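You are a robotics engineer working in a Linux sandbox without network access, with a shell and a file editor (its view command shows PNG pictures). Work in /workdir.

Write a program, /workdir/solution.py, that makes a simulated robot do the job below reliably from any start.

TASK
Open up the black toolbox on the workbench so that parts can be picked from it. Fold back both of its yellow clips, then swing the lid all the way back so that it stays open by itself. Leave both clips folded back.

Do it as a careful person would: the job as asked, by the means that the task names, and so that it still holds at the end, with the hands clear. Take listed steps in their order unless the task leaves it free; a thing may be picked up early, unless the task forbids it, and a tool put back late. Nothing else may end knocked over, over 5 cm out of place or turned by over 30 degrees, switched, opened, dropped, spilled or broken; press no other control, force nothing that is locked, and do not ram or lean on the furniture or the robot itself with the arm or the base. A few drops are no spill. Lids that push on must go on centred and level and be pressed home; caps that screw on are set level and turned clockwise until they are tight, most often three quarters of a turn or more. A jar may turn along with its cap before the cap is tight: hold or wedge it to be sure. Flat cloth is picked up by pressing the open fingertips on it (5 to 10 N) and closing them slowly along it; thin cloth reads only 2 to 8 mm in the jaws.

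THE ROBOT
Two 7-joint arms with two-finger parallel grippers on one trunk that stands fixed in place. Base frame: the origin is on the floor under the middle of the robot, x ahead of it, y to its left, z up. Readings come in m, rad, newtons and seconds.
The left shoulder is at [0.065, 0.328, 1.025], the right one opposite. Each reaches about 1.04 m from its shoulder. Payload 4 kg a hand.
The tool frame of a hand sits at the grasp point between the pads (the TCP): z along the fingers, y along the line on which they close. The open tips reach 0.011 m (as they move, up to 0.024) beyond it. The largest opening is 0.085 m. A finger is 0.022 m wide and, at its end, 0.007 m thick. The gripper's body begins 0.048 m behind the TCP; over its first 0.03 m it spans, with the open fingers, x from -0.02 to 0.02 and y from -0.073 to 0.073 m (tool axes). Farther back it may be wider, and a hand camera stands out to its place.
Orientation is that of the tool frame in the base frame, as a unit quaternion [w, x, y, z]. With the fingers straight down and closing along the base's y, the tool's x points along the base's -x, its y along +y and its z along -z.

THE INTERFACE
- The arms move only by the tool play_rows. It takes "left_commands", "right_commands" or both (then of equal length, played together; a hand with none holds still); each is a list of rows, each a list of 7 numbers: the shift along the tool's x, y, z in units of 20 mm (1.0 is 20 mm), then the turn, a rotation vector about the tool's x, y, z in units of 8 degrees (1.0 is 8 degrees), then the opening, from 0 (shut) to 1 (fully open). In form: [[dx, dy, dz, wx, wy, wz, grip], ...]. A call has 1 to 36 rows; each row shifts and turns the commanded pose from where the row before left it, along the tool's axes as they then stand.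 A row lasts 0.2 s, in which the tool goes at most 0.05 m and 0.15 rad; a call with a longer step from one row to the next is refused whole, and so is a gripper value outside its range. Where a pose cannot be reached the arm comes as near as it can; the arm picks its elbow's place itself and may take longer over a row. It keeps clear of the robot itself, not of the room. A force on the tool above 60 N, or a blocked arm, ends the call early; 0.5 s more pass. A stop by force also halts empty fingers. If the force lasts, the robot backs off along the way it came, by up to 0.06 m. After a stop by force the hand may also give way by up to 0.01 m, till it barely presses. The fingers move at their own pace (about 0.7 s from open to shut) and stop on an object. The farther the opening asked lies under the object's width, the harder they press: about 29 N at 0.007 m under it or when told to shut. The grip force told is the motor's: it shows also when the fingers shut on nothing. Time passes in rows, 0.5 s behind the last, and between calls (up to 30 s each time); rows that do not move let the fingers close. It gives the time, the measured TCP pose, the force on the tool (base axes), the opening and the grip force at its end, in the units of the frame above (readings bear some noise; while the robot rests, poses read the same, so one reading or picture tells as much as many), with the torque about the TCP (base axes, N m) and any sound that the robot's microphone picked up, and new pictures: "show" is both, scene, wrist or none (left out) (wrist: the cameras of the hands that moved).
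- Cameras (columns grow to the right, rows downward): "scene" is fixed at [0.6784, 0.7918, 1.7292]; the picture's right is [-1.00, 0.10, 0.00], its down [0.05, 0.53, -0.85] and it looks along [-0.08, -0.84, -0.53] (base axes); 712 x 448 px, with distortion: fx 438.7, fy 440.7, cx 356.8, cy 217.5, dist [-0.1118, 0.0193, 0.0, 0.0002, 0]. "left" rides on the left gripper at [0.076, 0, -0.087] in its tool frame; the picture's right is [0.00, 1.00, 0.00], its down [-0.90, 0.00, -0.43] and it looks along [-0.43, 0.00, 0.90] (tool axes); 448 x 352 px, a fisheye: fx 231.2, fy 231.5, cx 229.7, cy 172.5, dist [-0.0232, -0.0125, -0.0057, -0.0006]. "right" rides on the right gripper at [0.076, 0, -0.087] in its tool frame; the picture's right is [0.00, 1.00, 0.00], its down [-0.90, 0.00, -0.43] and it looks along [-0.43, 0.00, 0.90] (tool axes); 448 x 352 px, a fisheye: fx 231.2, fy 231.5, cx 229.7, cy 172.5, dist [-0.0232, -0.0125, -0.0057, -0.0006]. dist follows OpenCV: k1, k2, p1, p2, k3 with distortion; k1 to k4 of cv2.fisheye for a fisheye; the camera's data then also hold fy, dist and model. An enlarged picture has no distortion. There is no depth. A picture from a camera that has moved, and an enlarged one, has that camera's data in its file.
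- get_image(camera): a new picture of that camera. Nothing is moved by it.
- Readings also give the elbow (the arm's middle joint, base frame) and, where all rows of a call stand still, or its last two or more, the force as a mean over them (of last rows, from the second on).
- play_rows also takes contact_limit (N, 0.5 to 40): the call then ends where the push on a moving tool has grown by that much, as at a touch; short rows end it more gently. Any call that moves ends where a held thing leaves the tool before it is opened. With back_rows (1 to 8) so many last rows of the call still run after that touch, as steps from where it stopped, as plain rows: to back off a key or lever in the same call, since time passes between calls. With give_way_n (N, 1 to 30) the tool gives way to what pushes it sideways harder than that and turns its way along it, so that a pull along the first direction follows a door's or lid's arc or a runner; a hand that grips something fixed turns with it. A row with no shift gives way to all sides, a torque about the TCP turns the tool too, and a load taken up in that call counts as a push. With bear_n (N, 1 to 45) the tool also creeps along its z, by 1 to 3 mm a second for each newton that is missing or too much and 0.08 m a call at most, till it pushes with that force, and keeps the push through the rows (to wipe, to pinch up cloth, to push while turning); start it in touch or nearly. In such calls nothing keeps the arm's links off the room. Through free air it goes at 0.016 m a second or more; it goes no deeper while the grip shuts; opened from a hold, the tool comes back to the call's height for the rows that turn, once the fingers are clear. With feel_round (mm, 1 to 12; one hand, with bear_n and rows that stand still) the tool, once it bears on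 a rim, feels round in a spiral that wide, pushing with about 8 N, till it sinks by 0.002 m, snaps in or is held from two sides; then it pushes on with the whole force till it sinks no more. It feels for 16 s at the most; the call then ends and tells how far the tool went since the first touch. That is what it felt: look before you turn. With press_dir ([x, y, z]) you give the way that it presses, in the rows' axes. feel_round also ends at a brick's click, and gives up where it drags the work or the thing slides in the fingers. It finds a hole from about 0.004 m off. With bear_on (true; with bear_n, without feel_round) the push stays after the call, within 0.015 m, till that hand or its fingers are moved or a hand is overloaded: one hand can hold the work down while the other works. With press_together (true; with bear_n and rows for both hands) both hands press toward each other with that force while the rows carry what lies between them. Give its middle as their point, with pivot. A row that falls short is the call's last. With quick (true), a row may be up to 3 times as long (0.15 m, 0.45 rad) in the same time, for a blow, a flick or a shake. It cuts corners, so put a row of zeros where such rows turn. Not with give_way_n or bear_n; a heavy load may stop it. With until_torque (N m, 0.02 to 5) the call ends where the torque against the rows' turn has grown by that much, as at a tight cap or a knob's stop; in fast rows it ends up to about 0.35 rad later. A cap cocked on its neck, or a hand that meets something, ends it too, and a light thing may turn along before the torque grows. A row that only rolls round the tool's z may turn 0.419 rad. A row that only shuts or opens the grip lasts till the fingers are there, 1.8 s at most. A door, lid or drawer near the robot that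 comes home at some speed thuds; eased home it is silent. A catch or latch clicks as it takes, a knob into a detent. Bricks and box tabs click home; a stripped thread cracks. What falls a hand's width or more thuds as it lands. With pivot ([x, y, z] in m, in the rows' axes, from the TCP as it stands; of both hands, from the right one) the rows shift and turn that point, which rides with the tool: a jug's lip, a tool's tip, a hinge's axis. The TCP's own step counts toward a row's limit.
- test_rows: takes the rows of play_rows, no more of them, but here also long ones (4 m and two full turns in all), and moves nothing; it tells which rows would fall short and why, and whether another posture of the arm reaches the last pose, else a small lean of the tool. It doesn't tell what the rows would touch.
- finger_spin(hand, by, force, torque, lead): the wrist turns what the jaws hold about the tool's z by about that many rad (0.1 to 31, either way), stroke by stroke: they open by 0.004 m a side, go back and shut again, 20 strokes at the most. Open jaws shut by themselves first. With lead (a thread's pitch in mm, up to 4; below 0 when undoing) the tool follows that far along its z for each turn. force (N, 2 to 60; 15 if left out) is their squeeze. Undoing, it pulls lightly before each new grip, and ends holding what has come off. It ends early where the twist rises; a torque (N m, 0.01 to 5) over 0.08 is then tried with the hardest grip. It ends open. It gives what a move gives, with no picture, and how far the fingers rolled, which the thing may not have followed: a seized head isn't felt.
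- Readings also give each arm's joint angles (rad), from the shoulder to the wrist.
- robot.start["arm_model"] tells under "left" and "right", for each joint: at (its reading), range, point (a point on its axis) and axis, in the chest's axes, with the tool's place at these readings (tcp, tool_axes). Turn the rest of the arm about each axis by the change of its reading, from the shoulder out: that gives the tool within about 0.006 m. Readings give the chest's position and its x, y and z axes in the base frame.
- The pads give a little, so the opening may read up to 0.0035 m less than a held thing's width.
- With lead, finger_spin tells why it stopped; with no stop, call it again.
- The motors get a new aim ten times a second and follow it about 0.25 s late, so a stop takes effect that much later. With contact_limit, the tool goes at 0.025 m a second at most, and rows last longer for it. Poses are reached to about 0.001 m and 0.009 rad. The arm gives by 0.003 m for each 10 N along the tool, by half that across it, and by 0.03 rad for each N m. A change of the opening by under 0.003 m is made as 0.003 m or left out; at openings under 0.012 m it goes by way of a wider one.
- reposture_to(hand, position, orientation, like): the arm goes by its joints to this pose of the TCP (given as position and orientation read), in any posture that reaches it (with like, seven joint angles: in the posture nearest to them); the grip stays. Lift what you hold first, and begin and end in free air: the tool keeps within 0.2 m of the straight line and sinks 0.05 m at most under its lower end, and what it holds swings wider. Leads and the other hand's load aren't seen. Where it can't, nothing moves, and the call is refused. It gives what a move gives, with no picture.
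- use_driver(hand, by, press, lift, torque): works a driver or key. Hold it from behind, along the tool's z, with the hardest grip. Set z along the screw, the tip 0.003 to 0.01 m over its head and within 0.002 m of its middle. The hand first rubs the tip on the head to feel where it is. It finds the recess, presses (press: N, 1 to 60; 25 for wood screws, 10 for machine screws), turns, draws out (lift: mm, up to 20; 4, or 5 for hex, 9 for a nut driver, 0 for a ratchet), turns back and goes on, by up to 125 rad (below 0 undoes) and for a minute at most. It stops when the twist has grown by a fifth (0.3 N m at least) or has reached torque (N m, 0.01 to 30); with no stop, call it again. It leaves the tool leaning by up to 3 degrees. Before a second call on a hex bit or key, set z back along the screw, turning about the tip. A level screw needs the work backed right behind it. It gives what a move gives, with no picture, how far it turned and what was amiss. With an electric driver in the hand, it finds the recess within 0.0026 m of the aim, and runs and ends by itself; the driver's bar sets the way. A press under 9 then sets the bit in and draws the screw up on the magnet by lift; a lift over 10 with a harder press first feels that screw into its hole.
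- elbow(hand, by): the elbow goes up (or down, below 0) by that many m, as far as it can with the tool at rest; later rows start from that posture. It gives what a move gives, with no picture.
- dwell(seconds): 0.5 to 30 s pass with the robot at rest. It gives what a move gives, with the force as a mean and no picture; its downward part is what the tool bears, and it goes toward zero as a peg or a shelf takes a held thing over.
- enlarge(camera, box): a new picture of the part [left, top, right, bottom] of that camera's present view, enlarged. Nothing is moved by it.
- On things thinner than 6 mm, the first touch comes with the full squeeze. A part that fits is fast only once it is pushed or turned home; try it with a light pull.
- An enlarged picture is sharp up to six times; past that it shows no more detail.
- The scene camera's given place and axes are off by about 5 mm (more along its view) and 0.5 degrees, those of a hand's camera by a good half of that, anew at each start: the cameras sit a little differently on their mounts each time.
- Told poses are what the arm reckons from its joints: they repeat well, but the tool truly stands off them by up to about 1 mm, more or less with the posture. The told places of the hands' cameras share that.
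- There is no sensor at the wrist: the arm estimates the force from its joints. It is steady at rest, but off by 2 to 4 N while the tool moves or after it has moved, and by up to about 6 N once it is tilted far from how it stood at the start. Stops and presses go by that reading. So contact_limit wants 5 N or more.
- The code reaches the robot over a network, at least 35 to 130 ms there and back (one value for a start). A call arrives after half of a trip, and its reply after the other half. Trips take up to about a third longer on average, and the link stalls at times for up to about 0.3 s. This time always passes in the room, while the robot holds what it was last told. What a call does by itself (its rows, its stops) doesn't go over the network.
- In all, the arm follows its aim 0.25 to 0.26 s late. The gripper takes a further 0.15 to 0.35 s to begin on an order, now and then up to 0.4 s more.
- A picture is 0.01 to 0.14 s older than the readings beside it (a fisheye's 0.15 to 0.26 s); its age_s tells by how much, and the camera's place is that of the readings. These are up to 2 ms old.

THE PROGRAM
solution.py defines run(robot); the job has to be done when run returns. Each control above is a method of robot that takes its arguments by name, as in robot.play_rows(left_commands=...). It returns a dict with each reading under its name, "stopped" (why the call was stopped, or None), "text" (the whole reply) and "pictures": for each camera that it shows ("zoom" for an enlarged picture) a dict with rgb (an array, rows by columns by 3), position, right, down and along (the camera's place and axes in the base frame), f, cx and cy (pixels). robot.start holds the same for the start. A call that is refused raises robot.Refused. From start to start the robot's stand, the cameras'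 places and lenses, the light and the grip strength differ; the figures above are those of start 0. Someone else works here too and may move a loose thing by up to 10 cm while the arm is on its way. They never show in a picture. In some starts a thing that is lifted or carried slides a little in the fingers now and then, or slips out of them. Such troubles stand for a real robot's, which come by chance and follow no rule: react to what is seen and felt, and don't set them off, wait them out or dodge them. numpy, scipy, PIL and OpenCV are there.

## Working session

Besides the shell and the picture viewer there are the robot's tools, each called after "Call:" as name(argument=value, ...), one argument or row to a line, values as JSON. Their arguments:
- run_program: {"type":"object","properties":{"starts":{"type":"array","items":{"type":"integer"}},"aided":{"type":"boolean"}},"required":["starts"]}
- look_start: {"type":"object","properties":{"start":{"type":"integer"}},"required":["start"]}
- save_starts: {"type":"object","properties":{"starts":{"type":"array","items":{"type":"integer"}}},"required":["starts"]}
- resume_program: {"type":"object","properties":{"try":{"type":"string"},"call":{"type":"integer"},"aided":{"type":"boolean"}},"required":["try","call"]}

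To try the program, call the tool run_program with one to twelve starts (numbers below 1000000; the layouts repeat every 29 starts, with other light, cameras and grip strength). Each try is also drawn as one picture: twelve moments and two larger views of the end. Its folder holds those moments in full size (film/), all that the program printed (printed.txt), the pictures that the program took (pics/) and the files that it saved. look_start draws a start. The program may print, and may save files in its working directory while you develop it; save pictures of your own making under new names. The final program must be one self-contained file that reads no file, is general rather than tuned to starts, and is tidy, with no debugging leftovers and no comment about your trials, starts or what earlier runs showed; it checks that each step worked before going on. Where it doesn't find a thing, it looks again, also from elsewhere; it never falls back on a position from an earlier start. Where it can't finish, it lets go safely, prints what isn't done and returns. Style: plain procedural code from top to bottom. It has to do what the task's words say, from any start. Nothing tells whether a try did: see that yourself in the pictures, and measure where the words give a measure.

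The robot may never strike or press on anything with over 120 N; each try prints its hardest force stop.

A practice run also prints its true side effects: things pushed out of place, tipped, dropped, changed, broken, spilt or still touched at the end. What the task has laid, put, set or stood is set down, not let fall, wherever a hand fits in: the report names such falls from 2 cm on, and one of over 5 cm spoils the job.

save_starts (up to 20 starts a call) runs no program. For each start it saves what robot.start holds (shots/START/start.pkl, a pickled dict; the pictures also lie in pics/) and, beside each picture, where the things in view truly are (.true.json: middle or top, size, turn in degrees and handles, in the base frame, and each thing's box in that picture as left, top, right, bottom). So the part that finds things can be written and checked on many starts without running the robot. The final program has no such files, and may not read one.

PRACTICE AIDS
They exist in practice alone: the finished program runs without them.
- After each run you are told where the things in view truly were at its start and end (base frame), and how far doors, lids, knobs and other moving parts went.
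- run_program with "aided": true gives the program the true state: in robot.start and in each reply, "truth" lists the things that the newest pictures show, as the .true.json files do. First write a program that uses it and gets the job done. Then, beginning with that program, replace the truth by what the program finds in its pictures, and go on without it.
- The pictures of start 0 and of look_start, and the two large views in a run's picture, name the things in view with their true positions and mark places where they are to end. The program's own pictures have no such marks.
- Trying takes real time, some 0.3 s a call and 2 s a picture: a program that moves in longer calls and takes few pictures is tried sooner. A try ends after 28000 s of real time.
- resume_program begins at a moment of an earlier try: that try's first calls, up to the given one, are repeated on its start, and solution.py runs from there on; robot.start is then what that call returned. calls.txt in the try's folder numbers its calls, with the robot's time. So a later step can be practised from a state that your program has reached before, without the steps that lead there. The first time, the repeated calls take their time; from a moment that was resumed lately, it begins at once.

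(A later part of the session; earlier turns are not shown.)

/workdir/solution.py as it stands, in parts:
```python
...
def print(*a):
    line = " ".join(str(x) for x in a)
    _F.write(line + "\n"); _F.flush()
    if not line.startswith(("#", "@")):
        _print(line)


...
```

Call:
run_program(
  starts=[295,19,14],
  aided=true,
)

```text
start 295: the program ran to its end; ended at 253 s after 137 calls; force stops 0; side effects: none; picture: runs/028_start295/film.png
truly, at the start (base frame, m): near toolbox left clip middle [0.697, 0.165, 0.995], turned to 0.0 degrees (shut 0.0, open 100.0); near toolbox right clip middle [0.471, -0.061, 0.995], turned to 0.0 degrees (shut 0.0, open 100.0); near toolbox lid middle [0.692, -0.056, 1.031], turned to -0.0 degrees (shut 0.0, open 105.0)
truly, at the end (base frame, m): near toolbox left clip middle [0.685, 0.196, 0.931], turned to 100.0 degrees (shut 0.0, open 100.0); near toolbox right clip middle [0.457, -0.028, 0.931], turned to 100.0 degrees (shut 0.0, open 100.0); near toolbox lid middle [0.845, -0.195, 1.129], turned to 105.0 degrees (shut 0.0, open 105.0)
truly, parts that move: near toolbox left clip turns from 0 (shut) to 100 (open) degrees: 0 at the start, 0 to 100 on the way, 100 at the end; near toolbox right clip turns from 0 (shut) to 100 (open) degrees: 0 at the start, 0 to 100 on the way, 100 at the end; near toolbox lid turns from 0 (shut) to 105 (open) degrees: -0 at the start, -0 to 105 on the way, 105 at the end
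Both clips are folded back and the lid stands open.

start 19: the program ran to its end; ended at 252 s after 132 calls; force stops 0; side effects: none; picture: runs/028_start19/film.png
truly, at the start (base frame, m): near toolbox left clip middle [0.768, 0.165, 0.995], turned to 0.0 degrees (shut 0.0, open 100.0); near toolbox right clip middle [0.542, -0.061, 0.995], turned to 0.0 degrees (shut 0.0, open 100.0); near toolbox lid middle [0.763, -0.056, 1.031], turned to -0.0 degrees (shut 0.0, open 105.0)
truly, at the end (base frame, m): near toolbox left clip middle [0.751, 0.189, 0.931], turned to 100.0 degrees (shut 0.0, open 100.0); near toolbox right clip middle [0.524, -0.037, 0.931], turned to 100.0 degrees (shut 0.0, open 100.0); near toolbox lid middle [0.913, -0.202, 1.129], turned to 105.0 degrees (shut 0.0, open 105.0)
truly, parts that move: near toolbox left clip turns from 0 (shut) to 100 (open) degrees: 0 at the start, 0 to 100 on the way, 100 at the end; near toolbox right clip turns from 0 (shut) to 100 (open) degrees: 0 at the start, 0 to 100 on the way, 100 at the end; near toolbox lid turns from 0 (shut) to 105 (open) degrees: -0 at the start, -0 to 105 on the way, 105 at the end
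Both clips are folded back and the lid stands open.

start 14: the program ran to its end; ended at 252 s after 137 calls; force stops 0; side effects: none; picture: runs/028_start14/film.png
truly, at the start (base frame, m): near toolbox left clip middle [0.733, 0.201, 0.995], turned to 0.0 degrees (shut 0.0, open 100.0); near toolbox right clip middle [0.506, -0.026, 0.995], turned to 0.0 degrees (shut 0.0, open 100.0); near toolbox lid middle [0.728, -0.021, 1.031], turned to -0.0 degrees (shut 0.0, open 105.0)
truly, at the end (base frame, m): near toolbox left clip middle [0.715, 0.226, 0.931], turned to 100.0 degrees (shut 0.0, open 100.0); near toolbox right clip middle [0.487, 0.002, 0.931], turned to 100.0 degrees (shut 0.0, open 100.0); near toolbox lid middle [0.875, -0.165, 1.129], turned to 105.0 degrees (shut 0.0, open 105.0)
truly, parts that move: near toolbox left clip turns from 0 (shut) to 100 (open) degrees: 0 at the start, 0 to 100 on the way, 100 at the end; near toolbox right clip turns from 0 (shut) to 100 (open) degrees: 0 at the start, 0 to 100 on the way, 100 at the end; near toolbox lid turns from 0 (shut) to 105 (open) degrees: -0 at the start, -0 to 105 on the way, 105 at the end
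Both clips are folded back and the lid stands open.
```

```bash
cd /workdir && cat dev/build.sh && wc -l dev/main.py && cat dev/main.py
```

```text
grep -v -E '^    (lid_angle\.scores|locate_box\.overlap) = ' dev/main.py > solution.py
648 dev/main.py
"""Open the toolbox: fold back both yellow clips, then swing the lid back to its stop.

The box is light, so the right hand holds it down while the left hand folds the clips. The left
hand then raises the lid by its handle; the right hand takes it by its side and eases it back.

Box frame: the origin lies midway between the clips' hinges, x runs along the front toward the
left clip, y points out of the front, z up. A "box" is the array [x, y, z, yaw, left, right]: that
frame in the base frame, and how far each clip is folded. Lengths are in m, angles in degrees.
"""
import itertools

import cv2
import numpy as np
from scipy import ndimage
from scipy.spatial.transform import Rotation

# The toolbox, in the box frame. The label on its front and a clip's parts (plate, tab, hook) are
# given by opposite corners; all that belongs to a clip is measured from that clip's hinge.
CLIP_X = (0.16, -0.16)
CLIP_NAMES = ("left clip", "right clip")
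CLIP_PARTS = (((-0.035, 0.007, -0.005), (0.035, 0.013, 0.072)),
              ((-0.025, 0.013, 0.071), (0.025, 0.021, 0.097)),
              ((-0.030, -0.003, 0.064), (0.030, 0.007, 0.072)))
CLIP_KNUCKLE = ((-0.021, -0.006, -0.006), (0.021, 0.006, 0.006))
CLIP_MIDDLE = np.array([0.0, 0.010, 0.045])
TAB_GRIP = np.array([0.0, 0.017, 0.089])
TAB_WIDTH = 0.050
CLIP_STOP = 100.0
LABEL = ((-0.005, -0.008, -0.110), (0.125, -0.008, -0.050))
LID_HINGE = np.array([0.0, -0.283, 0.051])
LID_MIDDLE = np.array([0.0, -0.142, 0.082])
LID_HALF = np.array([0.230, 0.139, 0.029])
LID_ROUNDING = 0.014
LID_STOP = 105.0
HANDLE = np.array([0.0, 0.026, 0.082])
HANDLE_WIDTH = 0.012

# The robot. Its postures keep the elbows up and out, and the joints far from their limits.
# FINGERTIP_ROW is how far below a hand camera's axis the fingers begin, in focal lengths.
SHOULDER = {"left": np.array([0.065, 0.328, 1.025]), "right": np.array([0.065, -0.328, 1.025])}
POSTURE = {"left": [-1.3, 1.1, -1.7, 1.8, 0.0, 0.5, 1.1],
           "right": [-1.0, 0.9, -1.4, 1.8, 0.0, 0.5, 0.8]}
WRIST_TO_TCP = 0.31
EASY_REACH = (0.32, 0.67)
FINGERTIP_ROW = 0.12
TIP_BELOW_TCP = 0.022
FULL_OPENING = 0.085

# The way of working. From LID_SEEN_OPEN on, the lid's own weight lays it on its stop.
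HANDOVER_ANGLE = 25.0
LID_GRIP_RADIUS = 0.19
LID_PLAY = 0.004
CLIP_SEEN_FOLDED = 75.0
LID_SEEN_OPEN = 97.0
HOLDING_FORCES = (25.0, 18.0)
TRIES = 5


class StepFailed(Exception):
    """A step did not work; the text says what was seen or felt."""


# ---------------------------------------------------------------- poses

def turn(axis, angle):
    return Rotation.from_euler(axis, angle, degrees=True).as_matrix()


def leaning(tilt, heading=-90.0):
    """Tool axes with the fingers `tilt` off straight down, toward `heading`, the camera on top."""
    return turn("z", heading) @ turn("y", 180.0 - tilt) @ turn("z", 180.0)


def to_base(box, points):
    return box[:3] + np.asarray(points) @ turn("z", box[3]).T


def to_box(box, point):
    return turn("z", box[3]).T @ (point - box[:3])


def same_place(box, other):
    return np.linalg.norm(box[:2] - other[:2]) < 0.015 and abs(box[3] - other[3]) < 3.0


def on_clip(side, angle, points):
    return np.array([CLIP_X[side], 0.0, 0.0]) + np.asarray(points) @ turn("x", -angle).T


def on_lid(angle, points):
    return LID_HINGE + (np.asarray(points) - LID_HINGE) @ turn("x", angle).T


def box_pose(box, point, axes, back=0.0):
    """The base-frame pose of a tool that stands `back` short of a point of the box frame."""
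    return to_base(box, point - back * axes[:, 2]), turn("z", box[3]) @ axes


def clip_view_pose(box):
    """Low in front of the box, where the clips' angles show best; higher if the arm needs room."""
    poses = [box_pose(box, np.array([0.06, out, up]), leaning(tilt, -98.0))
             for out, up, tilt in ((0.28, 0.15, 60.0), (0.26, 0.19, 55.0), (0.24, 0.22, 50.0))]
    return easiest("left", poses, lambda pose: [pose])


def park_pose(box, back=0.0):
    return box_pose(box, np.array([-0.35, -0.18, 0.30]), leaning(55.0, 0.0), back)


def press_pose(box, x, above):
    height = LID_MIDDLE[2] + LID_HALF[2] + TIP_BELOW_TCP + above
    return box_pose(box, np.array([x, LID_MIDDLE[1], height]), leaning(45.0, -15.0))


def tab_pose(box, side, angle, tilt, back=0.0):
    """The tab's edges between the pads, which let it swivel while the tool keeps its tilt."""
    return box_pose(box, on_clip(side, angle, TAB_GRIP), leaning(tilt), 0.014 + back)


def handle_pose(box, angle, tilt, back=0.0):
    axes = turn("x", angle) @ leaning(tilt) @ turn("z", 90.0)
    return box_pose(box, on_lid(angle, HANDLE), axes, 0.007 + back)


def lid_side_pose(box, angle, back=0.0):
    """The lid's right side between the pads, across its thickness."""
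    point = np.array([0.020 - LID_HALF[0], LID_HINGE[1] + LID_GRIP_RADIUS, LID_MIDDLE[2]])
    axes = turn("x", angle) @ leaning(90.0, 15.0) @ turn("z", -90.0)
    return box_pose(box, on_lid(angle, point), axes, back)


def easiest(hand, options, poses_for):
    """The first option whose poses keep the wrist in easy reach, or else the one nearest to that."""
    def strain(option):
        reach = [np.linalg.norm(position - WRIST_TO_TCP * axes[:, 2] - SHOULDER[hand])
                 for position, axes in poses_for(option)]
        return max(0.0, EASY_REACH[0] - min(reach), max(reach) - EASY_REACH[1])
    return min(options, key=strain)


def steps_between(start, end, step):
    return np.linspace(start, end, int(np.ceil(abs(end - start) / step)) + 1)[1:]


# ---------------------------------------------------------------- seeing

def lens(picture):
    """The camera's axes (as rows), its matrix, its distortion and whether it is a fisheye."""
    axes = np.array([picture["right"], picture["down"], picture["along"]], float)
    matrix = np.array([[picture["f"], 0.0, picture["cx"]],
                       [0.0, picture.get("fy", picture["f"]), picture["cy"]],
                       [0.0, 0.0, 1.0]])
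    distortion = np.array(picture.get("dist", np.zeros(5)), float)
    return axes, matrix, distortion, picture.get("model") == "fisheye"


def project(picture, points):
    axes, matrix, distortion, fisheye = lens(picture)
    local = (points - picture["position"]) @ axes.T
    local[:, 2] = np.maximum(local[:, 2], 0.01)
    projection = cv2.fisheye.projectPoints if fisheye else cv2.projectPoints
    pixels = projection(local[None], np.zeros(3), np.zeros(3), matrix, distortion)[0]
    return pixels.reshape(-1, 2) - 0.5


def rays_through(picture, pixels):
    axes, matrix, distortion, fisheye = lens(picture)
    undistort = cv2.fisheye.undistortPoints if fisheye else cv2.undistortPoints
    flat = undistort(np.array(pixels, float)[:, None] + 0.5, matrix, distortion).reshape(-1, 2)
    return np.column_stack([flat, np.ones(len(flat))]) @ axes


def free_view(picture):
    """True where the picture shows the room: inside the lens's circle and above the fingers."""
    rows, columns = np.indices(picture["rgb"].shape[:2])
    if picture.get("model") != "fisheye":
        return rows >= 0
    right, down = (columns - picture["cx"]) / picture["f"], (rows - picture["cy"]) / picture["f"]
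    return (down < FINGERTIP_ROW) & (np.hypot(right, down) < 0.95)


def coverage(tint, body):
    """The share of each pixel that a patch covers, judged along its rim by the tint's strength."""
    window = np.ones((5, 5), np.uint8)
    peak = cv2.dilate(tint * body, window)
    floor = np.clip(cv2.erode(tint, window), 0.0, 0.3 * peak)
    rim = np.clip((tint - floor) / np.maximum(peak - floor, 1.0) * 1.4 - 0.2, 0.0, 1.0) * (peak > 0)
    return np.maximum(rim, cv2.erode(np.uint8(body), window))


def find_colours(picture):
    """Two layers, whatever the light's colour: the clips' yellow and the label's pink.

    Glare pales the yellow, so what is just yellower than the room counts too, next to a strong patch.
    """
    seen = free_view(picture)
    rgb = cv2.GaussianBlur(picture["rgb"].astype(np.float32), (0, 0), 0.6) + 4.0
    rgb /= np.median((rgb / rgb.mean(axis=2, keepdims=True))[seen], axis=0)
    red, green, blue = rgb.transpose(2, 0, 1)
    yellow = np.minimum(red, green) - blue
    strong = (yellow > np.maximum(0.25 * red, 18.0)) & (np.abs(red - green) < 0.55 * yellow)
    room = max(0.065, np.percentile((yellow / red)[seen & ~strong], 85))
    pale = (yellow > np.maximum((room + 0.042) * red, 8.0)) & (np.abs(red - green) < 0.14 * red)
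    clips = ndimage.binary_propagation(strong, mask=strong | ndimage.binary_opening(pale))
    pink = (red - green) * (blue > 0.95 * green)
    label = ndimage.binary_closing(pink > np.maximum(0.18 * red, 12.0), iterations=2)
    label = ndimage.binary_fill_holes(label)
    return np.dstack([coverage(yellow, clips), coverage(pink, label)]) * seen[..., None]


def outlines(picture, box):
    """The corners in the picture and the colour of the label and of each clip part, far ones first."""
    def corners(part):
        return np.array(list(itertools.product(*zip(*part))))

    camera = to_box(box, picture["position"])
    parts = [(corners(LABEL), (0, 255))]
    for side in (0, 1):
        parts += [(on_clip(side, box[4 + side], corners(part)), (255, 0)) for part in CLIP_PARTS]
        if box[4 + side] > np.degrees(np.arctan2(camera[1], camera[2])):
            parts.append((on_clip(side, 0.0, corners(CLIP_KNUCKLE)), (0, 0)))
    return [(project(picture, to_base(box, points)), colour) for points, colour in parts]


def fit_box(picture, colours, box, free):
    """Adjust the `free` entries of `box` till its clips and its label cover their colours.

    Gives the box and the overlap (0 to 1) of these as drawn and as seen.
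    """
    near = np.zeros(colours.shape[:2], np.uint8)
    for outline, _ in outlines(picture, box):
        cv2.fillConvexPoly(near, cv2.convexHull(np.int32(outline)), 1)
    near = cv2.dilate(near, np.ones((31, 31), np.uint8)) & free_view(picture)
    if not near.any():
        return box, 0.0
    left, top, width, height = cv2.boundingRect(near)
    near = near[top:top + height, left:left + width, None]
    target = colours[top:top + height, left:left + width] * near

    def drawn(candidate):
        fine = np.zeros((4 * height, 4 * width, 2), np.uint8)
        for outline, colour in outlines(picture, candidate):
            corners = np.int32(16 * (4 * (outline - (left, top)) + 1.5))
            cv2.fillConvexPoly(fine, cv2.convexHull(corners), colour, cv2.LINE_8, 4)
        return cv2.resize(fine, (width, height), interpolation=cv2.INTER_AREA) / 255.0 * near

    def misfit(candidate, blur):
        return cv2.GaussianBlur(drawn(candidate) - target, (0, 0), blur).ravel()

    nudges = np.diag([0.001, 0.001, 0.001, 0.4, 1.5, 1.5])[list(free)]
    for blur in (5, 5, 5, 3, 3, 2, 2, 1, 1, 1):
        slopes = np.array([misfit(box + nudge, blur) - misfit(box - nudge, blur)
                           for nudge in nudges]) / 2
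        damping = 0.003 * np.eye(len(nudges))
        step = np.linalg.solve(slopes @ slopes.T + damping, -slopes @ misfit(box, blur))
        box = box + step / max(1.0, np.abs(step).max() / 10.0) @ nudges
    model = drawn(box)
    box[4:] = np.clip(box[4:], 0.0, CLIP_STOP)
    return box, np.minimum(model, target).sum() / max(np.maximum(model, target).sum(), 1.0)


def guess_boxes(picture, yellow, angles):
    """Rough boxes, likeliest first, from pairs of yellow blobs taken as clips at these angles."""
    _, _, stats, middles = cv2.connectedComponentsWithStats(np.uint8(yellow > 0.5))
    areas = stats[:, cv2.CC_STAT_AREA]
    blobs = [blob for blob in np.argsort(-areas) if blob > 0 and areas[blob] >= 12][:5]
    clips = np.array([on_clip(side, angles[side], CLIP_MIDDLE) for side in (0, 1)])
    span = (clips[0] - clips[1])[:2]
    guesses = []
    for pair in itertools.permutations(blobs, 2):
        rays = rays_through(picture, middles[list(pair)])
        if rays[:, 2].max() > -0.1:
            continue
        drop = 0.5
        for _ in range(6):
            points = picture["position"] + rays * ((clips[:, 2] - drop) / rays[:, 2])[:, None]
            line = (points[0] - points[1])[:2]
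            drop *= np.linalg.norm(span) / np.linalg.norm(line)
        yaw = np.degrees(np.arctan2(line[1], line[0]) - np.arctan2(span[1], span[0]))
        box = np.r_[points[0] - turn("z", yaw) @ clips[0], yaw, angles]
        distance = np.linalg.norm(points - picture["position"], axis=1)
        sizes = areas[list(pair)] * (distance / picture["f"]) ** 2
        facing = to_box(box, SHOULDER["left"])[1] > 0.25
        within_reach = np.linalg.norm(box[:3] - SHOULDER["left"]) < 1.0 and 0.6 < box[2] < 1.3
        if facing and within_reach and 0.0002 < sizes.min() and sizes.max() < 0.012:
            guesses.append((sizes.min(), box))
    return [box for _, box in sorted(guesses, key=lambda guess: -guess[0])]


def locate_box(picture, least_overlap):
    """The box that best explains the colours in a picture of both clips, or None."""
    colours = find_colours(picture)
    fits = [fit_box(picture, colours, guess, range(6))
            for angles in itertools.product((0.0, 50.0, CLIP_STOP), repeat=2)
            for guess in guess_boxes(picture, colours[..., 0], angles)[:2]]
    box, overlap = max(fits, key=lambda fit: fit[1], default=(None, 0.0))
    locate_box.overlap = overlap
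    return box if overlap > least_overlap else None


def lid_angle(picture, box):
    """The angle at which the lid's outline best follows the picture's edges, or None."""
    rgb = cv2.GaussianBlur(picture["rgb"].astype(np.float32), (0, 0), 1.2)
    rightward = cv2.Sobel(rgb, cv2.CV_32F, 1, 0) / 8.0
    downward = cv2.Sobel(rgb, cv2.CV_32F, 0, 1) / 8.0
    seen = free_view(picture)
    ticks = np.array([tick for tick in itertools.product(np.linspace(-1, 1, 9), repeat=3)
                      if np.sum(np.abs(tick) == 1) >= 2])
    round_off = np.array([way for way in itertools.product((-1, 0, 1), repeat=3) if any(way)])
    round_off = LID_ROUNDING * round_off / np.linalg.norm(round_off, axis=1, keepdims=True)
    surface = (LID_MIDDLE + (ticks * (LID_HALF - LID_ROUNDING))[:, None] + round_off).reshape(-1, 3)
    shifts = np.array(list(itertools.product(range(-6, 7, 2), repeat=2)))

    def agreement(angle):
        hull = cv2.convexHull(np.float32(project(picture, to_base(box, on_lid(angle, surface)))))[:, 0]
        corners = np.vstack([hull, hull[:1]])
        lengths = np.r_[0.0, np.cumsum(np.linalg.norm(np.diff(corners, axis=0), axis=1))]
        marks = np.linspace(0.0, lengths[-1], 300)
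        outline = np.column_stack([np.interp(marks, lengths, column) for column in corners.T])
        way = np.gradient(outline, marks, axis=0)
        pixels = np.int32(np.round(outline)) + shifts[:, None]
        x, y = np.clip(pixels, 0, np.array(seen.shape[::-1]) - 1).transpose(2, 0, 1)
        inside = seen[y, x] & (x == pixels[..., 0]) & (y == pixels[..., 1])
        across = np.sum((rightward[y, x] * way[:, 1:] - downward[y, x] * way[:, :1]) ** 2, axis=2)
        along = np.sum((rightward[y, x] * way[:, :1] + downward[y, x] * way[:, 1:]) ** 2, axis=2)
        return np.mean(inside * (across - 3 * along) / (across + 3 * along + 8.0), axis=1).max()

    angles = np.arange(0.0, LID_STOP + 1.0)
    scores = np.array([agreement(angle) for angle in angles])
    lid_angle.scores = scores
    return angles[scores.argmax()] if scores.max() > 0.25 else None


# ---------------------------------------------------------------- moving

def pose_in(reply, hand):
    w, x, y, z = reply[hand + "_orientation"]
    return np.array(reply[hand + "_position"]), Rotation.from_quat([x, y, z, w]).as_matrix()


def pose_now(robot, hand):
    return pose_in(robot.dwell(seconds=0.5), hand)


def has_arrived(reply, hand, pose, slack):
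    position, axes = pose_in(reply, hand)
    twist = Rotation.from_matrix(axes.T @ pose[1]).magnitude()
    return np.linalg.norm(position - pose[0]) < slack and twist < 12.0 * slack


def play(robot, hand, poses, grip, **limits):
    """Go through the poses, with at least one row for each. Gives the last reply."""
    position, axes = pose_now(robot, hand)
    rows = []
    for goal, goal_axes in poses:
        twist = Rotation.from_matrix(axes.T @ goal_axes).as_rotvec()
        count = int(max(np.linalg.norm(goal - position) / 0.025, np.linalg.norm(twist) / 0.1)) + 1
        for _ in range(count):
            shift = axes.T @ (goal - position) / count
            rows.append(np.r_[shift / 0.02, np.degrees(twist / count) / 8.0, grip].tolist())
            axes = axes @ Rotation.from_rotvec(twist / count).as_matrix()
        position = goal
    for first in range(0, len(rows), 36):
        reply = robot.play_rows(**{hand + "_commands": rows[first:first + 36]}, **limits)
        if reply["stopped"]:
            break
    return reply


def travel(robot, hand, pose, grip, slack=0.004):
    """Go to a pose through free air."""
    for _ in range(3):
        reply = play(robot, hand, [pose], grip)
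        if reply["stopped"]:
            raise StepFailed(f"the {hand} hand was stopped on its way: {reply['stopped']}")
        if has_arrived(reply, hand, pose, slack):
            return
    raise StepFailed(f"the {hand} hand can't reach its place")


def take_posture(robot, hand, pose):
    """Go to a pose with the arm in its working posture if it can. The hand needs room to swing."""
    x, y, z, w = Rotation.from_matrix(pose[1]).as_quat()
    try:
        reply = robot.reposture_to(hand=hand, position=pose[0].tolist(), orientation=[w, x, y, z],
                                   like=POSTURE[hand])
    except robot.Refused:
        reply = play(robot, hand, [pose], 1.0)
    if reply["stopped"] or not has_arrived(reply, hand, pose, 0.05):
        raise StepFailed(f"the {hand} arm doesn't come into its working posture")


def stand_clear(robot, hand, pose):
    """Go to a pose away from the box, and there undo the elbow's straying toward the joints' ends."""
    travel(robot, hand, pose, 1.0, slack=0.08)
    take_posture(robot, hand, pose)


def retrace(robot, hand, arc, grip):
    """Go back along an arc to its start, from wherever on it the hand stands."""
    here = pose_now(robot, hand)[0]
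    reached = np.argmin([np.linalg.norm(position - here) for position, _ in arc])
    play(robot, hand, arc[reached::-1], grip)


def set_grip(robot, hand, grip):
    return robot.play_rows(**{hand + "_commands": [[0, 0, 0, 0, 0, 0, grip]]})


def check_hold(reply, hand, width, what):
    found = reply[hand + "_gripper_width"]
    if abs(found - width) > 0.006:
        raise StepFailed(f"the {hand} hand doesn't hold {what}: its jaws read {found:.3f} m")


def grasp(robot, hand, pose, opening, width, what):
    """Feel the way in to a pose and shut the fingers on a thing of this width.

    Fingertips that meet the box just short of the pose draw back a little and take hold there.
    Gives the correction to the box that follows from such a touch.
    """
    reply = play(robot, hand, [pose], opening, contact_limit=10)
    short = np.zeros(3)
    if reply["stopped"]:
        if not has_arrived(reply, hand, pose, 0.015):
            raise StepFailed(f"the {hand} hand touched something short of {what}")
        short = pose_in(reply, hand)[0] - 0.004 * pose[1][:, 2] - pose[0]
        play(robot, hand, [(pose[0] + short, pose[1])], opening)
    set_grip(robot, hand, 0.0)
    check_hold(robot.dwell(seconds=0.5), hand, width, what)
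    return np.r_[short, 0.0, 0.0, 0.0]


def let_go(robot, hand):
    """Open the fingers unless they are shut on nothing, and draw the hand straight back."""
    grip = 1.0 if robot.dwell(seconds=0.5)[hand + "_gripper_width"] > 0.004 else 0.0
    if grip:
        set_grip(robot, hand, grip)
    robot.play_rows(**{hand + "_commands": [[0, 0, -0.5, 0, 0, 0, grip]] * 7})


def take_picture(robot, camera):
    robot.dwell(seconds=0.5)
    return robot.get_image(camera=camera)["pictures"][camera]


def ready_pose(hand, tilt=55.0, heading=-30.0):
    """A pose high in front of the shoulder; the right hand's mirrors the left's."""
    return SHOULDER[hand] + (0.42, 0.0, 0.30), leaning(tilt, heading if hand == "left" else -heading)


# ---------------------------------------------------------------- the steps

def get_ready(robot):
    """Raise both hands and bring the arms into their working postures, cameras on top."""
    for hand in ("left", "right"):
        position, axes = pose_now(robot, hand)
        travel(robot, hand, (position + (0.0, 0.0, 0.08), axes), 1.0, slack=0.03)
        take_posture(robot, hand, ready_pose(hand))


def hints(robot, box):
    """Places to look: where the box just was, then what the scene camera and the left hand see."""
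    yield box
    yield locate_box(take_picture(robot, "scene"), 0.4)
    for heading in (-45.0, -10.0, -80.0, 25.0):
        travel(robot, "left", ready_pose("left", 70.0, heading), 1.0, slack=0.05)
        yield locate_box(take_picture(robot, "left"), 0.4)


def find_box(robot, box=None):
    """Measure the box and its clips with the left hand's camera, from in front."""
    for hint in hints(robot, box):
        for _ in range(3):
            if hint is None:
                break
            stand_clear(robot, "left", clip_view_pose(hint))
            found = locate_box(take_picture(robot, "left"), 0.65)
            if found is not None and same_place(found, hint):
                return found
            hint = found
    raise StepFailed("the toolbox's two clips are not to be seen")


def hold_down(robot, box, wanted_x):
    """Keep the right hand's fingertips pressed on the shut lid, as near to `wanted_x` as they reach.

    Gives the box as last seen, and the correction to it by the height at which the lid is felt.
    """
    x = easiest("right", np.linspace(wanted_x, -0.15, 9), lambda x: [press_pose(box, x, 0.0)])
    travel(robot, "right", press_pose(box, x, 0.03), 0.0, slack=0.015)
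    seen = find_box(robot, box)
    if not same_place(seen, box):
        raise StepFailed("the toolbox has been moved")
    touch = play(robot, "right", [press_pose(box, x, -0.025)], 0.0, contact_limit=8)
    if not touch["stopped"]:
        raise StepFailed("the right hand doesn't meet the lid")
    down = pose_in(touch, "right")[1].T @ (0.0, 0.0, -1.0)
    for force in HOLDING_FORCES:
        reply = robot.play_rows(right_commands=[[0] * 7] * 12, bear_n=force, bear_on=True,
                                press_dir=down.tolist())
        rise = reply["right_position"][2] - press_pose(seen, x, 0.0)[0][2]
        if not reply["stopped"] and reply["right_contact_force"][2] > 0.6 * force and abs(rise) < 0.025:
            return seen, np.array([0.0, 0.0, rise, 0.0, 0.0, 0.0])
    raise StepFailed("the right hand doesn't bear on the lid")


def turn_clip(robot, box, correction, side):
    """Take a clip by its tab, pull it off the lid and fold it down till its stop is felt."""
    start, what = box[4 + side], "the tab of the " + CLIP_NAMES[side]
    tilt = easiest("left", (42.0, 37.0, 48.0, 32.0, 54.0, 60.0), lambda tilt: [
        tab_pose(box, side, start, tilt), tab_pose(box, side, CLIP_STOP, tilt, 0.07)])
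    travel(robot, "left", tab_pose(box, side, start, tilt, 0.08), 1.0)
    picture = take_picture(robot, "left")
    seen, overlap = fit_box(picture, find_colours(picture), box, (0, 1))
    if overlap < 0.55 or not same_place(seen, box):
        raise StepFailed(f"the {CLIP_NAMES[side]} is not where it was")
    seen = seen + correction
    seen = seen + grasp(robot, "left", tab_pose(seen, side, start, tilt), 1.0, TAB_WIDTH, what)
    near_stop = max(start + 1.0, CLIP_STOP - 12.0)
    pull = [tab_pose(seen, side, angle, tilt) for angle in steps_between(start, near_stop, 3.0)]
    reply = play(robot, "left", pull, 0.0)
    check_hold(reply, "left", TAB_WIDTH, what)
    if reply["stopped"]:
        raise StepFailed(f"the {CLIP_NAMES[side]} doesn't come: {reply['stopped']}")
    home = [tab_pose(seen, side, angle, tilt) for angle in steps_between(near_stop, CLIP_STOP + 18, 3.0)]
    check_hold(play(robot, "left", home, 0.0, contact_limit=12), "left", TAB_WIDTH, what)


def fold_clip(robot, box, side):
    """Fold one clip back, and see that it is. Gives the box as it then stands."""
    for _ in range(TRIES):
        try:
            box, correction = hold_down(robot, box, 0.6 * CLIP_X[side])
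            turn_clip(robot, box, correction, side)
            turned = True
        except StepFailed as trouble:
            print("Looking again, since", trouble)
            turned = False
        let_go(robot, "left")
        let_go(robot, "right")
        box = find_box(robot, box)
        if turned and box[4 + side] > CLIP_SEEN_FOLDED:
            return box
        stand_clear(robot, "right", park_pose(box))
    raise StepFailed(f"the {CLIP_NAMES[side]} stands at {box[4 + side]:.0f} degrees")


def take_lid_side(robot, box, angle):
    travel(robot, "right", lid_side_pose(box, angle, 0.08), 1.0)
    grasp(robot, "right", lid_side_pose(box, angle), 1.0, 2 * LID_HALF[2], "the lid's side")


def raise_and_hand_over(robot, box):
    """The left hand raises the lid by its handle, and the right takes it by its side.

    Gives the box, corrected by what the hands have felt.
    """
    box, correction = hold_down(robot, box, -0.09)
    box = box + correction
    tilt = easiest("left", (70.0, 76.0, 64.0, 82.0, 58.0), lambda tilt: [
        handle_pose(box, 0.0, tilt, 0.05), handle_pose(box, HANDOVER_ANGLE, tilt)])
    travel(robot, "left", handle_pose(box, 0.0, tilt, 0.05), 0.6)
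    box = box + grasp(robot, "left", handle_pose(box, 0.0, tilt), 0.6, HANDLE_WIDTH, "the handle")
    arc = [handle_pose(box, angle, tilt) for angle in np.linspace(0.0, HANDOVER_ANGLE, 16)]
    let_go(robot, "right")
    stand_clear(robot, "right", park_pose(box))
    reply = play(robot, "left", arc[1:], 0.0)
    check_hold(reply, "left", HANDLE_WIDTH, "the handle")
    try:
        if not has_arrived(reply, "left", arc[-1], 0.012):
            raise StepFailed("the lid doesn't come up")
        take_lid_side(robot, box, HANDOVER_ANGLE)
    except StepFailed:
        let_go(robot, "right")
        check_hold(robot.dwell(seconds=0.5), "left", HANDLE_WIDTH, "the handle")
        retrace(robot, "left", arc, 0.0)
        raise
    let_go(robot, "left")
    play(robot, "left", [clip_view_pose(box)], 1.0)
    return box


def swing_back(robot, box, start):
    """The right hand swings the lid to its stop, loose between the pads so as not to drag the box."""
    opening = (2 * LID_HALF[2] + 2 * LID_PLAY) / FULL_OPENING
    near_stop = max(start + 1.0, LID_STOP - 9.0)
    swing = [lid_side_pose(box, angle) for angle in steps_between(start, near_stop, 3.2)]
    set_grip(robot, "right", opening)
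    if not has_arrived(play(robot, "right", swing, opening), "right", swing[-1], 0.01):
        way_down = [lid_side_pose(box, angle) for angle in np.arange(12.0, near_stop, 3.0)]
        retrace(robot, "right", way_down, opening)
        raise StepFailed("the lid doesn't swing back")
    ease_home = [lid_side_pose(box, angle) for angle in steps_between(near_stop, LID_STOP, 1.0)]
    play(robot, "right", ease_home, opening)


def see_lid(robot, box):
    """Measure the lid's angle from its side, with the right hand's camera."""
    for back in (0.0, 0.05, 0.10):
        travel(robot, "right", park_pose(box, back), 1.0, slack=0.03)
        angle = lid_angle(take_picture(robot, "right"), box)
        if angle is not None:
            return angle
    raise StepFailed("the lid is not to be made out")


def open_lid(robot, box):
    """Swing the lid back, and see that it stays there by itself. Gives the box as it then stands."""
    angle = 0.0
    for _ in range(TRIES):
        try:
            if angle < HANDOVER_ANGLE:
                box = raise_and_hand_over(robot, box)
                angle = HANDOVER_ANGLE
            else:
                take_lid_side(robot, box, angle)
            swing_back(robot, box, angle)
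        except StepFailed as trouble:
            print("Looking again, since", trouble)
            let_go(robot, "left")
        let_go(robot, "right")
        box = find_box(robot, box)
        angle = see_lid(robot, box)
        if angle > LID_SEEN_OPEN:
            return box
    raise StepFailed(f"the lid stands at {angle:.0f} degrees")


def run(robot):
    to_do = ["fold back the left clip", "fold back the right clip", "swing the lid back"]
    try:
        get_ready(robot)
        box = find_box(robot)
        for side in (0, 1):
            box = fold_clip(robot, box, side)
            to_do.pop(0)
        box = open_lid(robot, box)
        to_do = ["fold back the " + name for name, angle in zip(CLIP_NAMES, box[4:])
                 if angle <= CLIP_SEEN_FOLDED]
    except (StepFailed, robot.Refused) as trouble:
        print("Giving up, since", trouble)
        let_go(robot, "left")
        let_go(robot, "right")
    if to_do:
        print("Not done:", ", ".join(to_do))
    else:
        print("Both clips are folded back and the lid stands open.")
```

```bash
cd /workdir && ls && ls dev && cat dev/bias.py && cat dev/hook.py
```

```text
dev
pics
runs
shots
solution.py
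start0
truths.py
bias.py
brief.py
build.sh
cal.py
clean_v1.py
clean_v2.py
data.py
disturb.py
e1.py
e2.py
e3.py
e4.py
e5.py
e6.py
gather.py
geo.py
hook.py
kin.py
leak.py
leak2.py
lib.py
main.py
main_v1.py
main_v2.py
margin.py
meas.py
mk.sh
mont.py
ov.py
ovl.py
partial.py
post.py
probe.py
sum.py
t1.py
t2.py
t3.py
tb.py
tl.py
ts.py
tv.py
worst.py


# emulate a hand camera that sits further off on its mount: choose the bias by the order of the runs
_take = take_picture
_BIAS = np.array(BIAS)


def take_picture(robot, camera):
    p = dict(_take(robot, camera))
    if camera == "left":
        p["position"] = np.array(p["position"]) + _BIAS @ np.array([p["right"], p["down"], p["along"]])
    return p


import inspect, json
np.set_printoptions(suppress=True, precision=4, linewidth=200)
_run = run
_F = open("log.txt", "w")
_print = print


def print(*a):
    line = " ".join(str(x) for x in a)
    _F.write(line + "\n"); _F.flush()
    if not line.startswith(("#", "@")):
        _print(line)


_LOG = {"truth": None, "box": None, "n": 0}


def _truebox():
    t = _LOG["truth"]
    if not t:
        return None
    d = {x["name"]: x for x in t}
    if not all(k in d for k in ("near toolbox left clip", "near toolbox right clip")):
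        return None
    a, b = d["near toolbox left clip"], d["near toolbox right clip"]
    l, r = np.array(a["pivot"]), np.array(b["pivot"])
    return np.r_[(l + r) / 2, np.degrees(np.arctan2(*(l - r)[1::-1])), a["now"], b["now"], d.get("near toolbox lid", {}).get("now", -1)]


class _Spy:
    def __init__(self, robot):
        self.robot = robot; self.start = robot.start; self.Refused = robot.Refused

    def __getattr__(self, name):
        def call(**kw):
            where = ">".join(f.function for f in inspect.stack()[1:4][::-1] if f.function not in ("play", "run", "_run"))
            _LOG["n"] += 1
            try:
                r = getattr(self.robot, name)(**kw)
            except self.Refused as e:
                print("#", _LOG["n"], where, name, "REFUSED", e); raise
            if "truth" in r:
                _LOG["truth"] = r["truth"]
            if name in ("play_rows", "reposture_to"):
                h = kw.get("hand") or ("left" if "left_commands" in kw else "right")
                p, R = pose_in(r, h); F = np.array(r[h + "_contact_force"]); b = _LOG["box"]
                if b is not None:
                    p = to_box(b, p); F = turn("z", b[3]).T @ F
                extra = [l for l in r["text"].split("\n") if not l.startswith(("left_", "right_", "chest", "time_s", "left joints", "right joints"))]
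                tb = _truebox()
                print("#", _LOG["n"], "%.0fs" % r["time_s"], where, h[0], len(kw.get(h + "_commands", [])), np.round(p, 3), "F", np.round(F), "w", r[h + "_gripper_width"], "q", np.round(r[h + "_joint angles"], 1),
                      "" if tb is None else tb[4:], " | ".join(extra)[:110])
            if name == "get_image":
                import pickle
                pickle.dump((r["pictures"][kw["camera"]], where, _truebox(), _LOG["box"]), open("img_%03d_%s.pkl" % (_LOG["n"], kw["camera"]), "wb"))
            return r
        return call


def _wrap(name):
    f = globals()[name]
    def g(*a):
        out = f(*a)
        if inspect.stack()[1].function in ("locate_box", "<listcomp>"):
            return out
        tb = _truebox()
        if name == "locate_box":
            if out is not None:
                _LOG["box"] = out
            print("@ box", out, "%.2f" % g.overlap, "" if tb is None or out is None else "err %s" % np.round(np.r_[1000 * to_box(tb, out[:3]), (out - tb[:6])[3:]], 1))
        elif name == "fit_box":
            print("@ close", out[0][:2] - a[2][:2], "%.2f" % out[1], "" if tb is None else "err %s" % (out[0] - tb[:6])[:3])
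        else:
            print("@", name, out, "" if tb is None else tb[6], "%.2f" % g.scores.max())
        return out
    globals()[name] = g


for _n in ("locate_box", "fit_box", "lid_angle"):
    _wrap(_n)


def run(robot):
    _run(_Spy(robot))
```

```bash
cd /workdir && (cat dev/main.py dev/hook.py; echo "BIAS=[0.003,0.004,-0.006]"; cat dev/bias.py) > solution.py && python3 -c "import solution" && echo ok
```

```text
ok
```

Call:
run_program(
  starts=[11,12,13],
  aided=true,
)

```text
start 11: the program ran to its end; ended at 243 s after 130 calls; force stops 0; side effects: none; picture: runs/029_start11/film.png
truly, at the start (base frame, m): near toolbox left clip middle [0.768, 0.165, 0.995], turned to 0.0 degrees (shut 0.0, open 100.0); near toolbox right clip middle [0.542, -0.061, 0.995], turned to 0.0 degrees (shut 0.0, open 100.0); near toolbox lid middle [0.763, -0.056, 1.031], turned to -0.0 degrees (shut 0.0, open 105.0)
truly, at the end (base frame, m): near toolbox left clip middle [0.751, 0.186, 0.931], turned to 100.0 degrees (shut 0.0, open 100.0); near toolbox right clip middle [0.523, -0.039, 0.931], turned to 100.0 degrees (shut 0.0, open 100.0); near toolbox lid middle [0.912, -0.204, 1.129], turned to 105.0 degrees (shut 0.0, open 105.0)
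truly, parts that move: near toolbox left clip turns from 0 (shut) to 100 (open) degrees: 0 at the start, 0 to 100 on the way, 100 at the end; near toolbox right clip turns from 0 (shut) to 100 (open) degrees: 0 at the start, 0 to 100 on the way, 100 at the end; near toolbox lid turns from 0 (shut) to 105 (open) degrees: -0 at the start, -0 to 105 on the way, 105 at the end
Both clips are folded back and the lid stands open.

start 12: the program ran to its end; ended at 297 s after 165 calls; force stops 0; side effects: none; picture: runs/029_start12/film.png
truly, at the start (base frame, m): near toolbox left clip middle [0.839, 0.165, 0.995], turned to 0.0 degrees (shut 0.0, open 100.0); near toolbox right clip middle [0.612, -0.061, 0.995], turned to 0.0 degrees (shut 0.0, open 100.0); near toolbox lid middle [0.834, -0.056, 1.031], turned to -0.0 degrees (shut 0.0, open 105.0)
truly, at the end (base frame, m): near toolbox left clip middle [0.82, 0.176, 0.931], turned to 100.0 degrees (shut 0.0, open 100.0); near toolbox right clip middle [0.596, -0.053, 0.931], turned to 100.0 degrees (shut 0.0, open 100.0); near toolbox lid middle [0.988, -0.211, 1.129], turned to 105.0 degrees (shut 0.0, open 105.0)
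truly, parts that move: near toolbox left clip turns from 0 (shut) to 100 (open) degrees: 0 at the start, 0 to 100 on the way, 100 at the end; near toolbox right clip turns from 0 (shut) to 100 (open) degrees: 0 at the start, 0 to 100 on the way, 100 at the end; near toolbox lid turns from 0 (shut) to 105 (open) degrees: -0 at the start, -0 to 105 on the way, 105 at the end
Looking again, since the left hand doesn't hold the tab of the left clip: its jaws read 0.000 m
Both clips are folded back and the lid stands open.

start 13: the program ran to its end; ended at 242 s after 130 calls; force stops 0; side effects: none; picture: runs/029_start13/film.png
truly, at the start (base frame, m): near toolbox left clip middle [0.697, 0.165, 0.995], turned to 0.0 degrees (shut 0.0, open 100.0); near toolbox right clip middle [0.471, -0.061, 0.995], turned to 0.0 degrees (shut 0.0, open 100.0); near toolbox lid middle [0.692, -0.056, 1.031], turned to -0.0 degrees (shut 0.0, open 105.0)
truly, at the end (base frame, m): near toolbox left clip middle [0.677, 0.189, 0.931], turned to 100.0 degrees (shut 0.0, open 100.0); near toolbox right clip middle [0.453, -0.039, 0.931], turned to 100.0 degrees (shut 0.0, open 100.0); near toolbox lid middle [0.844, -0.199, 1.129], turned to 105.0 degrees (shut 0.0, open 105.0)
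truly, parts that move: near toolbox left clip turns from 0 (shut) to 100 (open) degrees: 0 at the start, 0 to 100 on the way, 100 at the end; near toolbox right clip turns from 0 (shut) to 100 (open) degrees: 0 at the start, 0 to 100 on the way, 100 at the end; near toolbox lid turns from 0 (shut) to 105 (open) degrees: -0 at the start, -0 to 105 on the way, 105 at the end
Both clips are folded back and the lid stands open.
```

```bash
cd /workdir && ls runs/029_start12 && grep -n -E "^@|turn_clip|Looking" runs/029_start12/log.txt 2>/dev/null | cut -c1-220 | head -40
```

```text
calls.txt
film
film.png
img_010_scene.pkl
img_015_left.pkl
img_020_left.pkl
img_027_left.pkl
img_034_left.pkl
img_047_left.pkl
img_057_left.pkl
img_064_left.pkl
img_082_left.pkl
img_089_left.pkl
img_096_left.pkl
img_114_left.pkl
img_121_left.pkl
img_161_left.pkl
img_165_right.pkl
log.txt
pics
printed.txt
solution.py
5:@ box [ 0.7292  0.0346  0.9526 45.7105  0.      0.    ] 0.76 err [-9.7 -4.3  2.6  0.6  0.   0. ]
8:@ box [ 0.7194  0.0475  0.9489 44.9756  3.5512  1.74  ] 0.94 err [-7.5 11.7 -1.1 -0.2  3.6  1.7]
11:@ box [ 0.7197  0.0477  0.9485 44.6032  4.1978  1.1264] 0.94 err [-7.2 11.7 -1.5 -0.5  4.2  1.1]
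15:@ box [ 0.7197  0.0474  0.9485 44.767   4.0945  1.45  ] 0.94 err [-7.3 11.5 -1.5 -0.4  4.1  1.4]
18:# 32 65s turn_clip>travel l 9 [0.16  0.087 0.157] F [-1.  2. -2.] w 0.0852 q [-0.4  0.8 -0.9  1.   0.2  1.   0.6] [ 0.  0. -0.] 
19:@ close [ 0.0004 -0.0015] 0.85 err [-0.0129  0.0014 -0.0015]
20:# 36 71s turn_clip>grasp l 4 [0.159 0.031 0.099] F [ 1.  2. -1.] w 0.0852 q [-0.3  0.9 -0.9  0.9  0.3  0.9  0.6] [ 0.  0. -0.] 
21:# 37 73s turn_clip>grasp>set_grip l 1 [0.158 0.035 0.1  ] F [ 1.  1. -2.] w 0.0 q [-0.3  0.9 -0.9  0.9  0.3  0.9  0.6] [ 0.  0. -0.] stopped in row 1 (left hand): the held thing left the tool; the commanded pose is no
22:Looking again, since the left hand doesn't hold the tab of the left clip: its jaws read 0.000 m
27:@ box [ 0.721   0.0475  0.9486 44.6627  3.877   1.6767] 0.94 err [-7.5 11.6 -1.4 -0.1  3.9  1.7]
33:@ box [ 0.7212  0.0476  0.9484 44.4968  3.9736  1.5696] 0.94 err [-7.3 11.6 -1.6 -0.2  4.   1.6]
36:# 62 115s turn_clip>travel l 9 [0.161 0.086 0.156] F [-1.  1. -2.] w 0.0852 q [-0.4  0.8 -0.9  1.   0.2  1.   0.6] [ 0.  0. -0.] 
37:@ close [ 0.0002 -0.0017] 0.84 err [-0.0131  0.0014 -0.0016]
38:# 66 122s turn_clip>grasp l 4 [0.159 0.031 0.099] F [ 0.  2. -2.] w 0.0852 q [-0.3  0.9 -0.9  0.9  0.3  0.9  0.6] [ 0.  0. -0.] 
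39:# 67 124s turn_clip>grasp>set_grip l 1 [0.166 0.032 0.101] F [ 7.  1. -1.] w 0.0499 q [-0.3  0.9 -0.9  0.9  0.3  0.9  0.6] [ 0.  0. -0.] 
40:# 70 133s fold_clip>turn_clip l 29 [ 0.163  0.107 -0.005] F [ 7. 13. -1.] w 0.0499 q [-0.5  0.9 -0.9  1.3  0.3  0.6  0.7] [83.8  0.  -0. ] 
41:# 72 136s fold_clip>turn_clip l 10 [ 0.163  0.086 -0.032] F [ 1.  3. -0.] w 0.0499 q [-0.5  1.  -0.9  1.3  0.3  0.5  0.7] [100.   0.  -0.] stopped in row 10 (left hand): the force on the tool changed by as much as was
47:@ box [ 0.7249  0.0402  0.948  43.8398 98.4711  0.2647] 0.92 err [-7.8 12.2 -2.  -0.7 -1.5  0.3]
51:@ box [ 0.7249  0.0399  0.9484 44.2526 97.3816  1.1896] 0.92 err [-8.  11.9 -1.6 -0.2 -2.6  1.2]
54:# 94 172s turn_clip>travel l 12 [-0.159  0.082  0.158] F [ 1.  1. -2.] w 0.0852 q [-0.1  0.3 -0.8  1.6  0.2  0.6  0.1] [100.   0.  -0.] 
55:@ close [0.001  0.0001] 0.86 err [-0.0131  0.0029 -0.0016]
56:# 98 178s turn_clip>grasp l 4 [-0.159  0.027  0.099] F [ 0.  3. -2.] w 0.0852 q [ 0.1  0.5 -0.6  1.6  0.3  0.4 -0. ] [100.   0.  -0.] 
57:# 99 180s turn_clip>grasp>set_grip l 1 [-0.153  0.028  0.1  ] F [6. 4. 0.] w 0.0499 q [ 0.1  0.5 -0.6  1.6  0.3  0.4 -0. ] [100.  -0.  -0.] 
58:# 102 189s fold_clip>turn_clip l 29 [-0.153  0.101 -0.003] F [11.  5. -2.] w 0.0499 q [ 0.1  0.5 -0.5  2.   0.3  0.  -0. ] [100.   83.4  -0. ] 
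59:# 104 192s fold_clip>turn_clip l 10 [-0.159  0.088 -0.028] F [-2. -2. -1.] w 0.0499 q [ 0.2  0.5 -0.4  2.   0.3 -0.1 -0. ] [100.   98.8  -0. ] stopped in row 9 (left hand): the force on the tool changed by as much as 
65:@ box [ 0.7243  0.0345  0.9502 46.1104 95.7053 97.757 ] 0.91 err [-7.7 12.3  0.2  0.3 -4.3 -1.2]
69:@ box [ 0.7243  0.0342  0.9497 46.1285 95.6634 97.7503] 0.91 err [-8.  12.1 -0.3  0.4 -4.3 -1.2]
92:@ box [ 0.7244  0.0345  0.9501 46.127  95.9368 98.7212] 0.91 err [-8.  12.5  0.1  0.5 -4.1 -1.3]
94:@ lid_angle 105.0 105.0 0.59
```

```bash
cd /workdir && python3 - <<'E'
import glob,re,os,numpy as np
res={}
for f in sorted(glob.glob('runs/*/log.txt')):
    d=os.path.dirname(f)
    sol=os.path.join(d,'solution.py')
    if os.path.exists(sol) and ('BIAS=' in open(sol).read() or 'disturb' in open(sol).read().lower()): continue
    m=re.search(r'_start(\d+)$',d)
    if not m: continue
    L=[l for l in open(f) if l.startswith('@ box') and 'err' in l]
    if len(L)<3: continue
    e=[float(x) for x in re.search(r'err \[(.*)\]',L[2]).group(1).split()]
    res[int(m.group(1))]=e
a=np.array(list(res.values()))
print(len(a),'mean',a.mean(0).round(1),'sd',a.std(0).round(1),'min',a.min(0),'max',a.max(0))
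print('start12',res.get(12))
E
sh dev/build.sh && python3 -c "import solution" && awk 'length>105' solution.py | wc -l && wc -l solution.py && grep -n -E "truth|BIAS|_LOG|\.scores|\.overlap|open\(" solution.py
```

```text
26 mean [-0.2 -0.7 -2.6 -0.5  2.5  1.2] sd [2.6 3.  2.9 0.3 0.8 0.7] min [ -6.2  -6.  -10.4  -1.2   0.9   0. ] max [5.9 5.2 1.4 0.  3.9 3.4]
start12 [-5.3, 4.4, -3.9, -0.5, 3.9, 1.4]
0
646 solution.py
```

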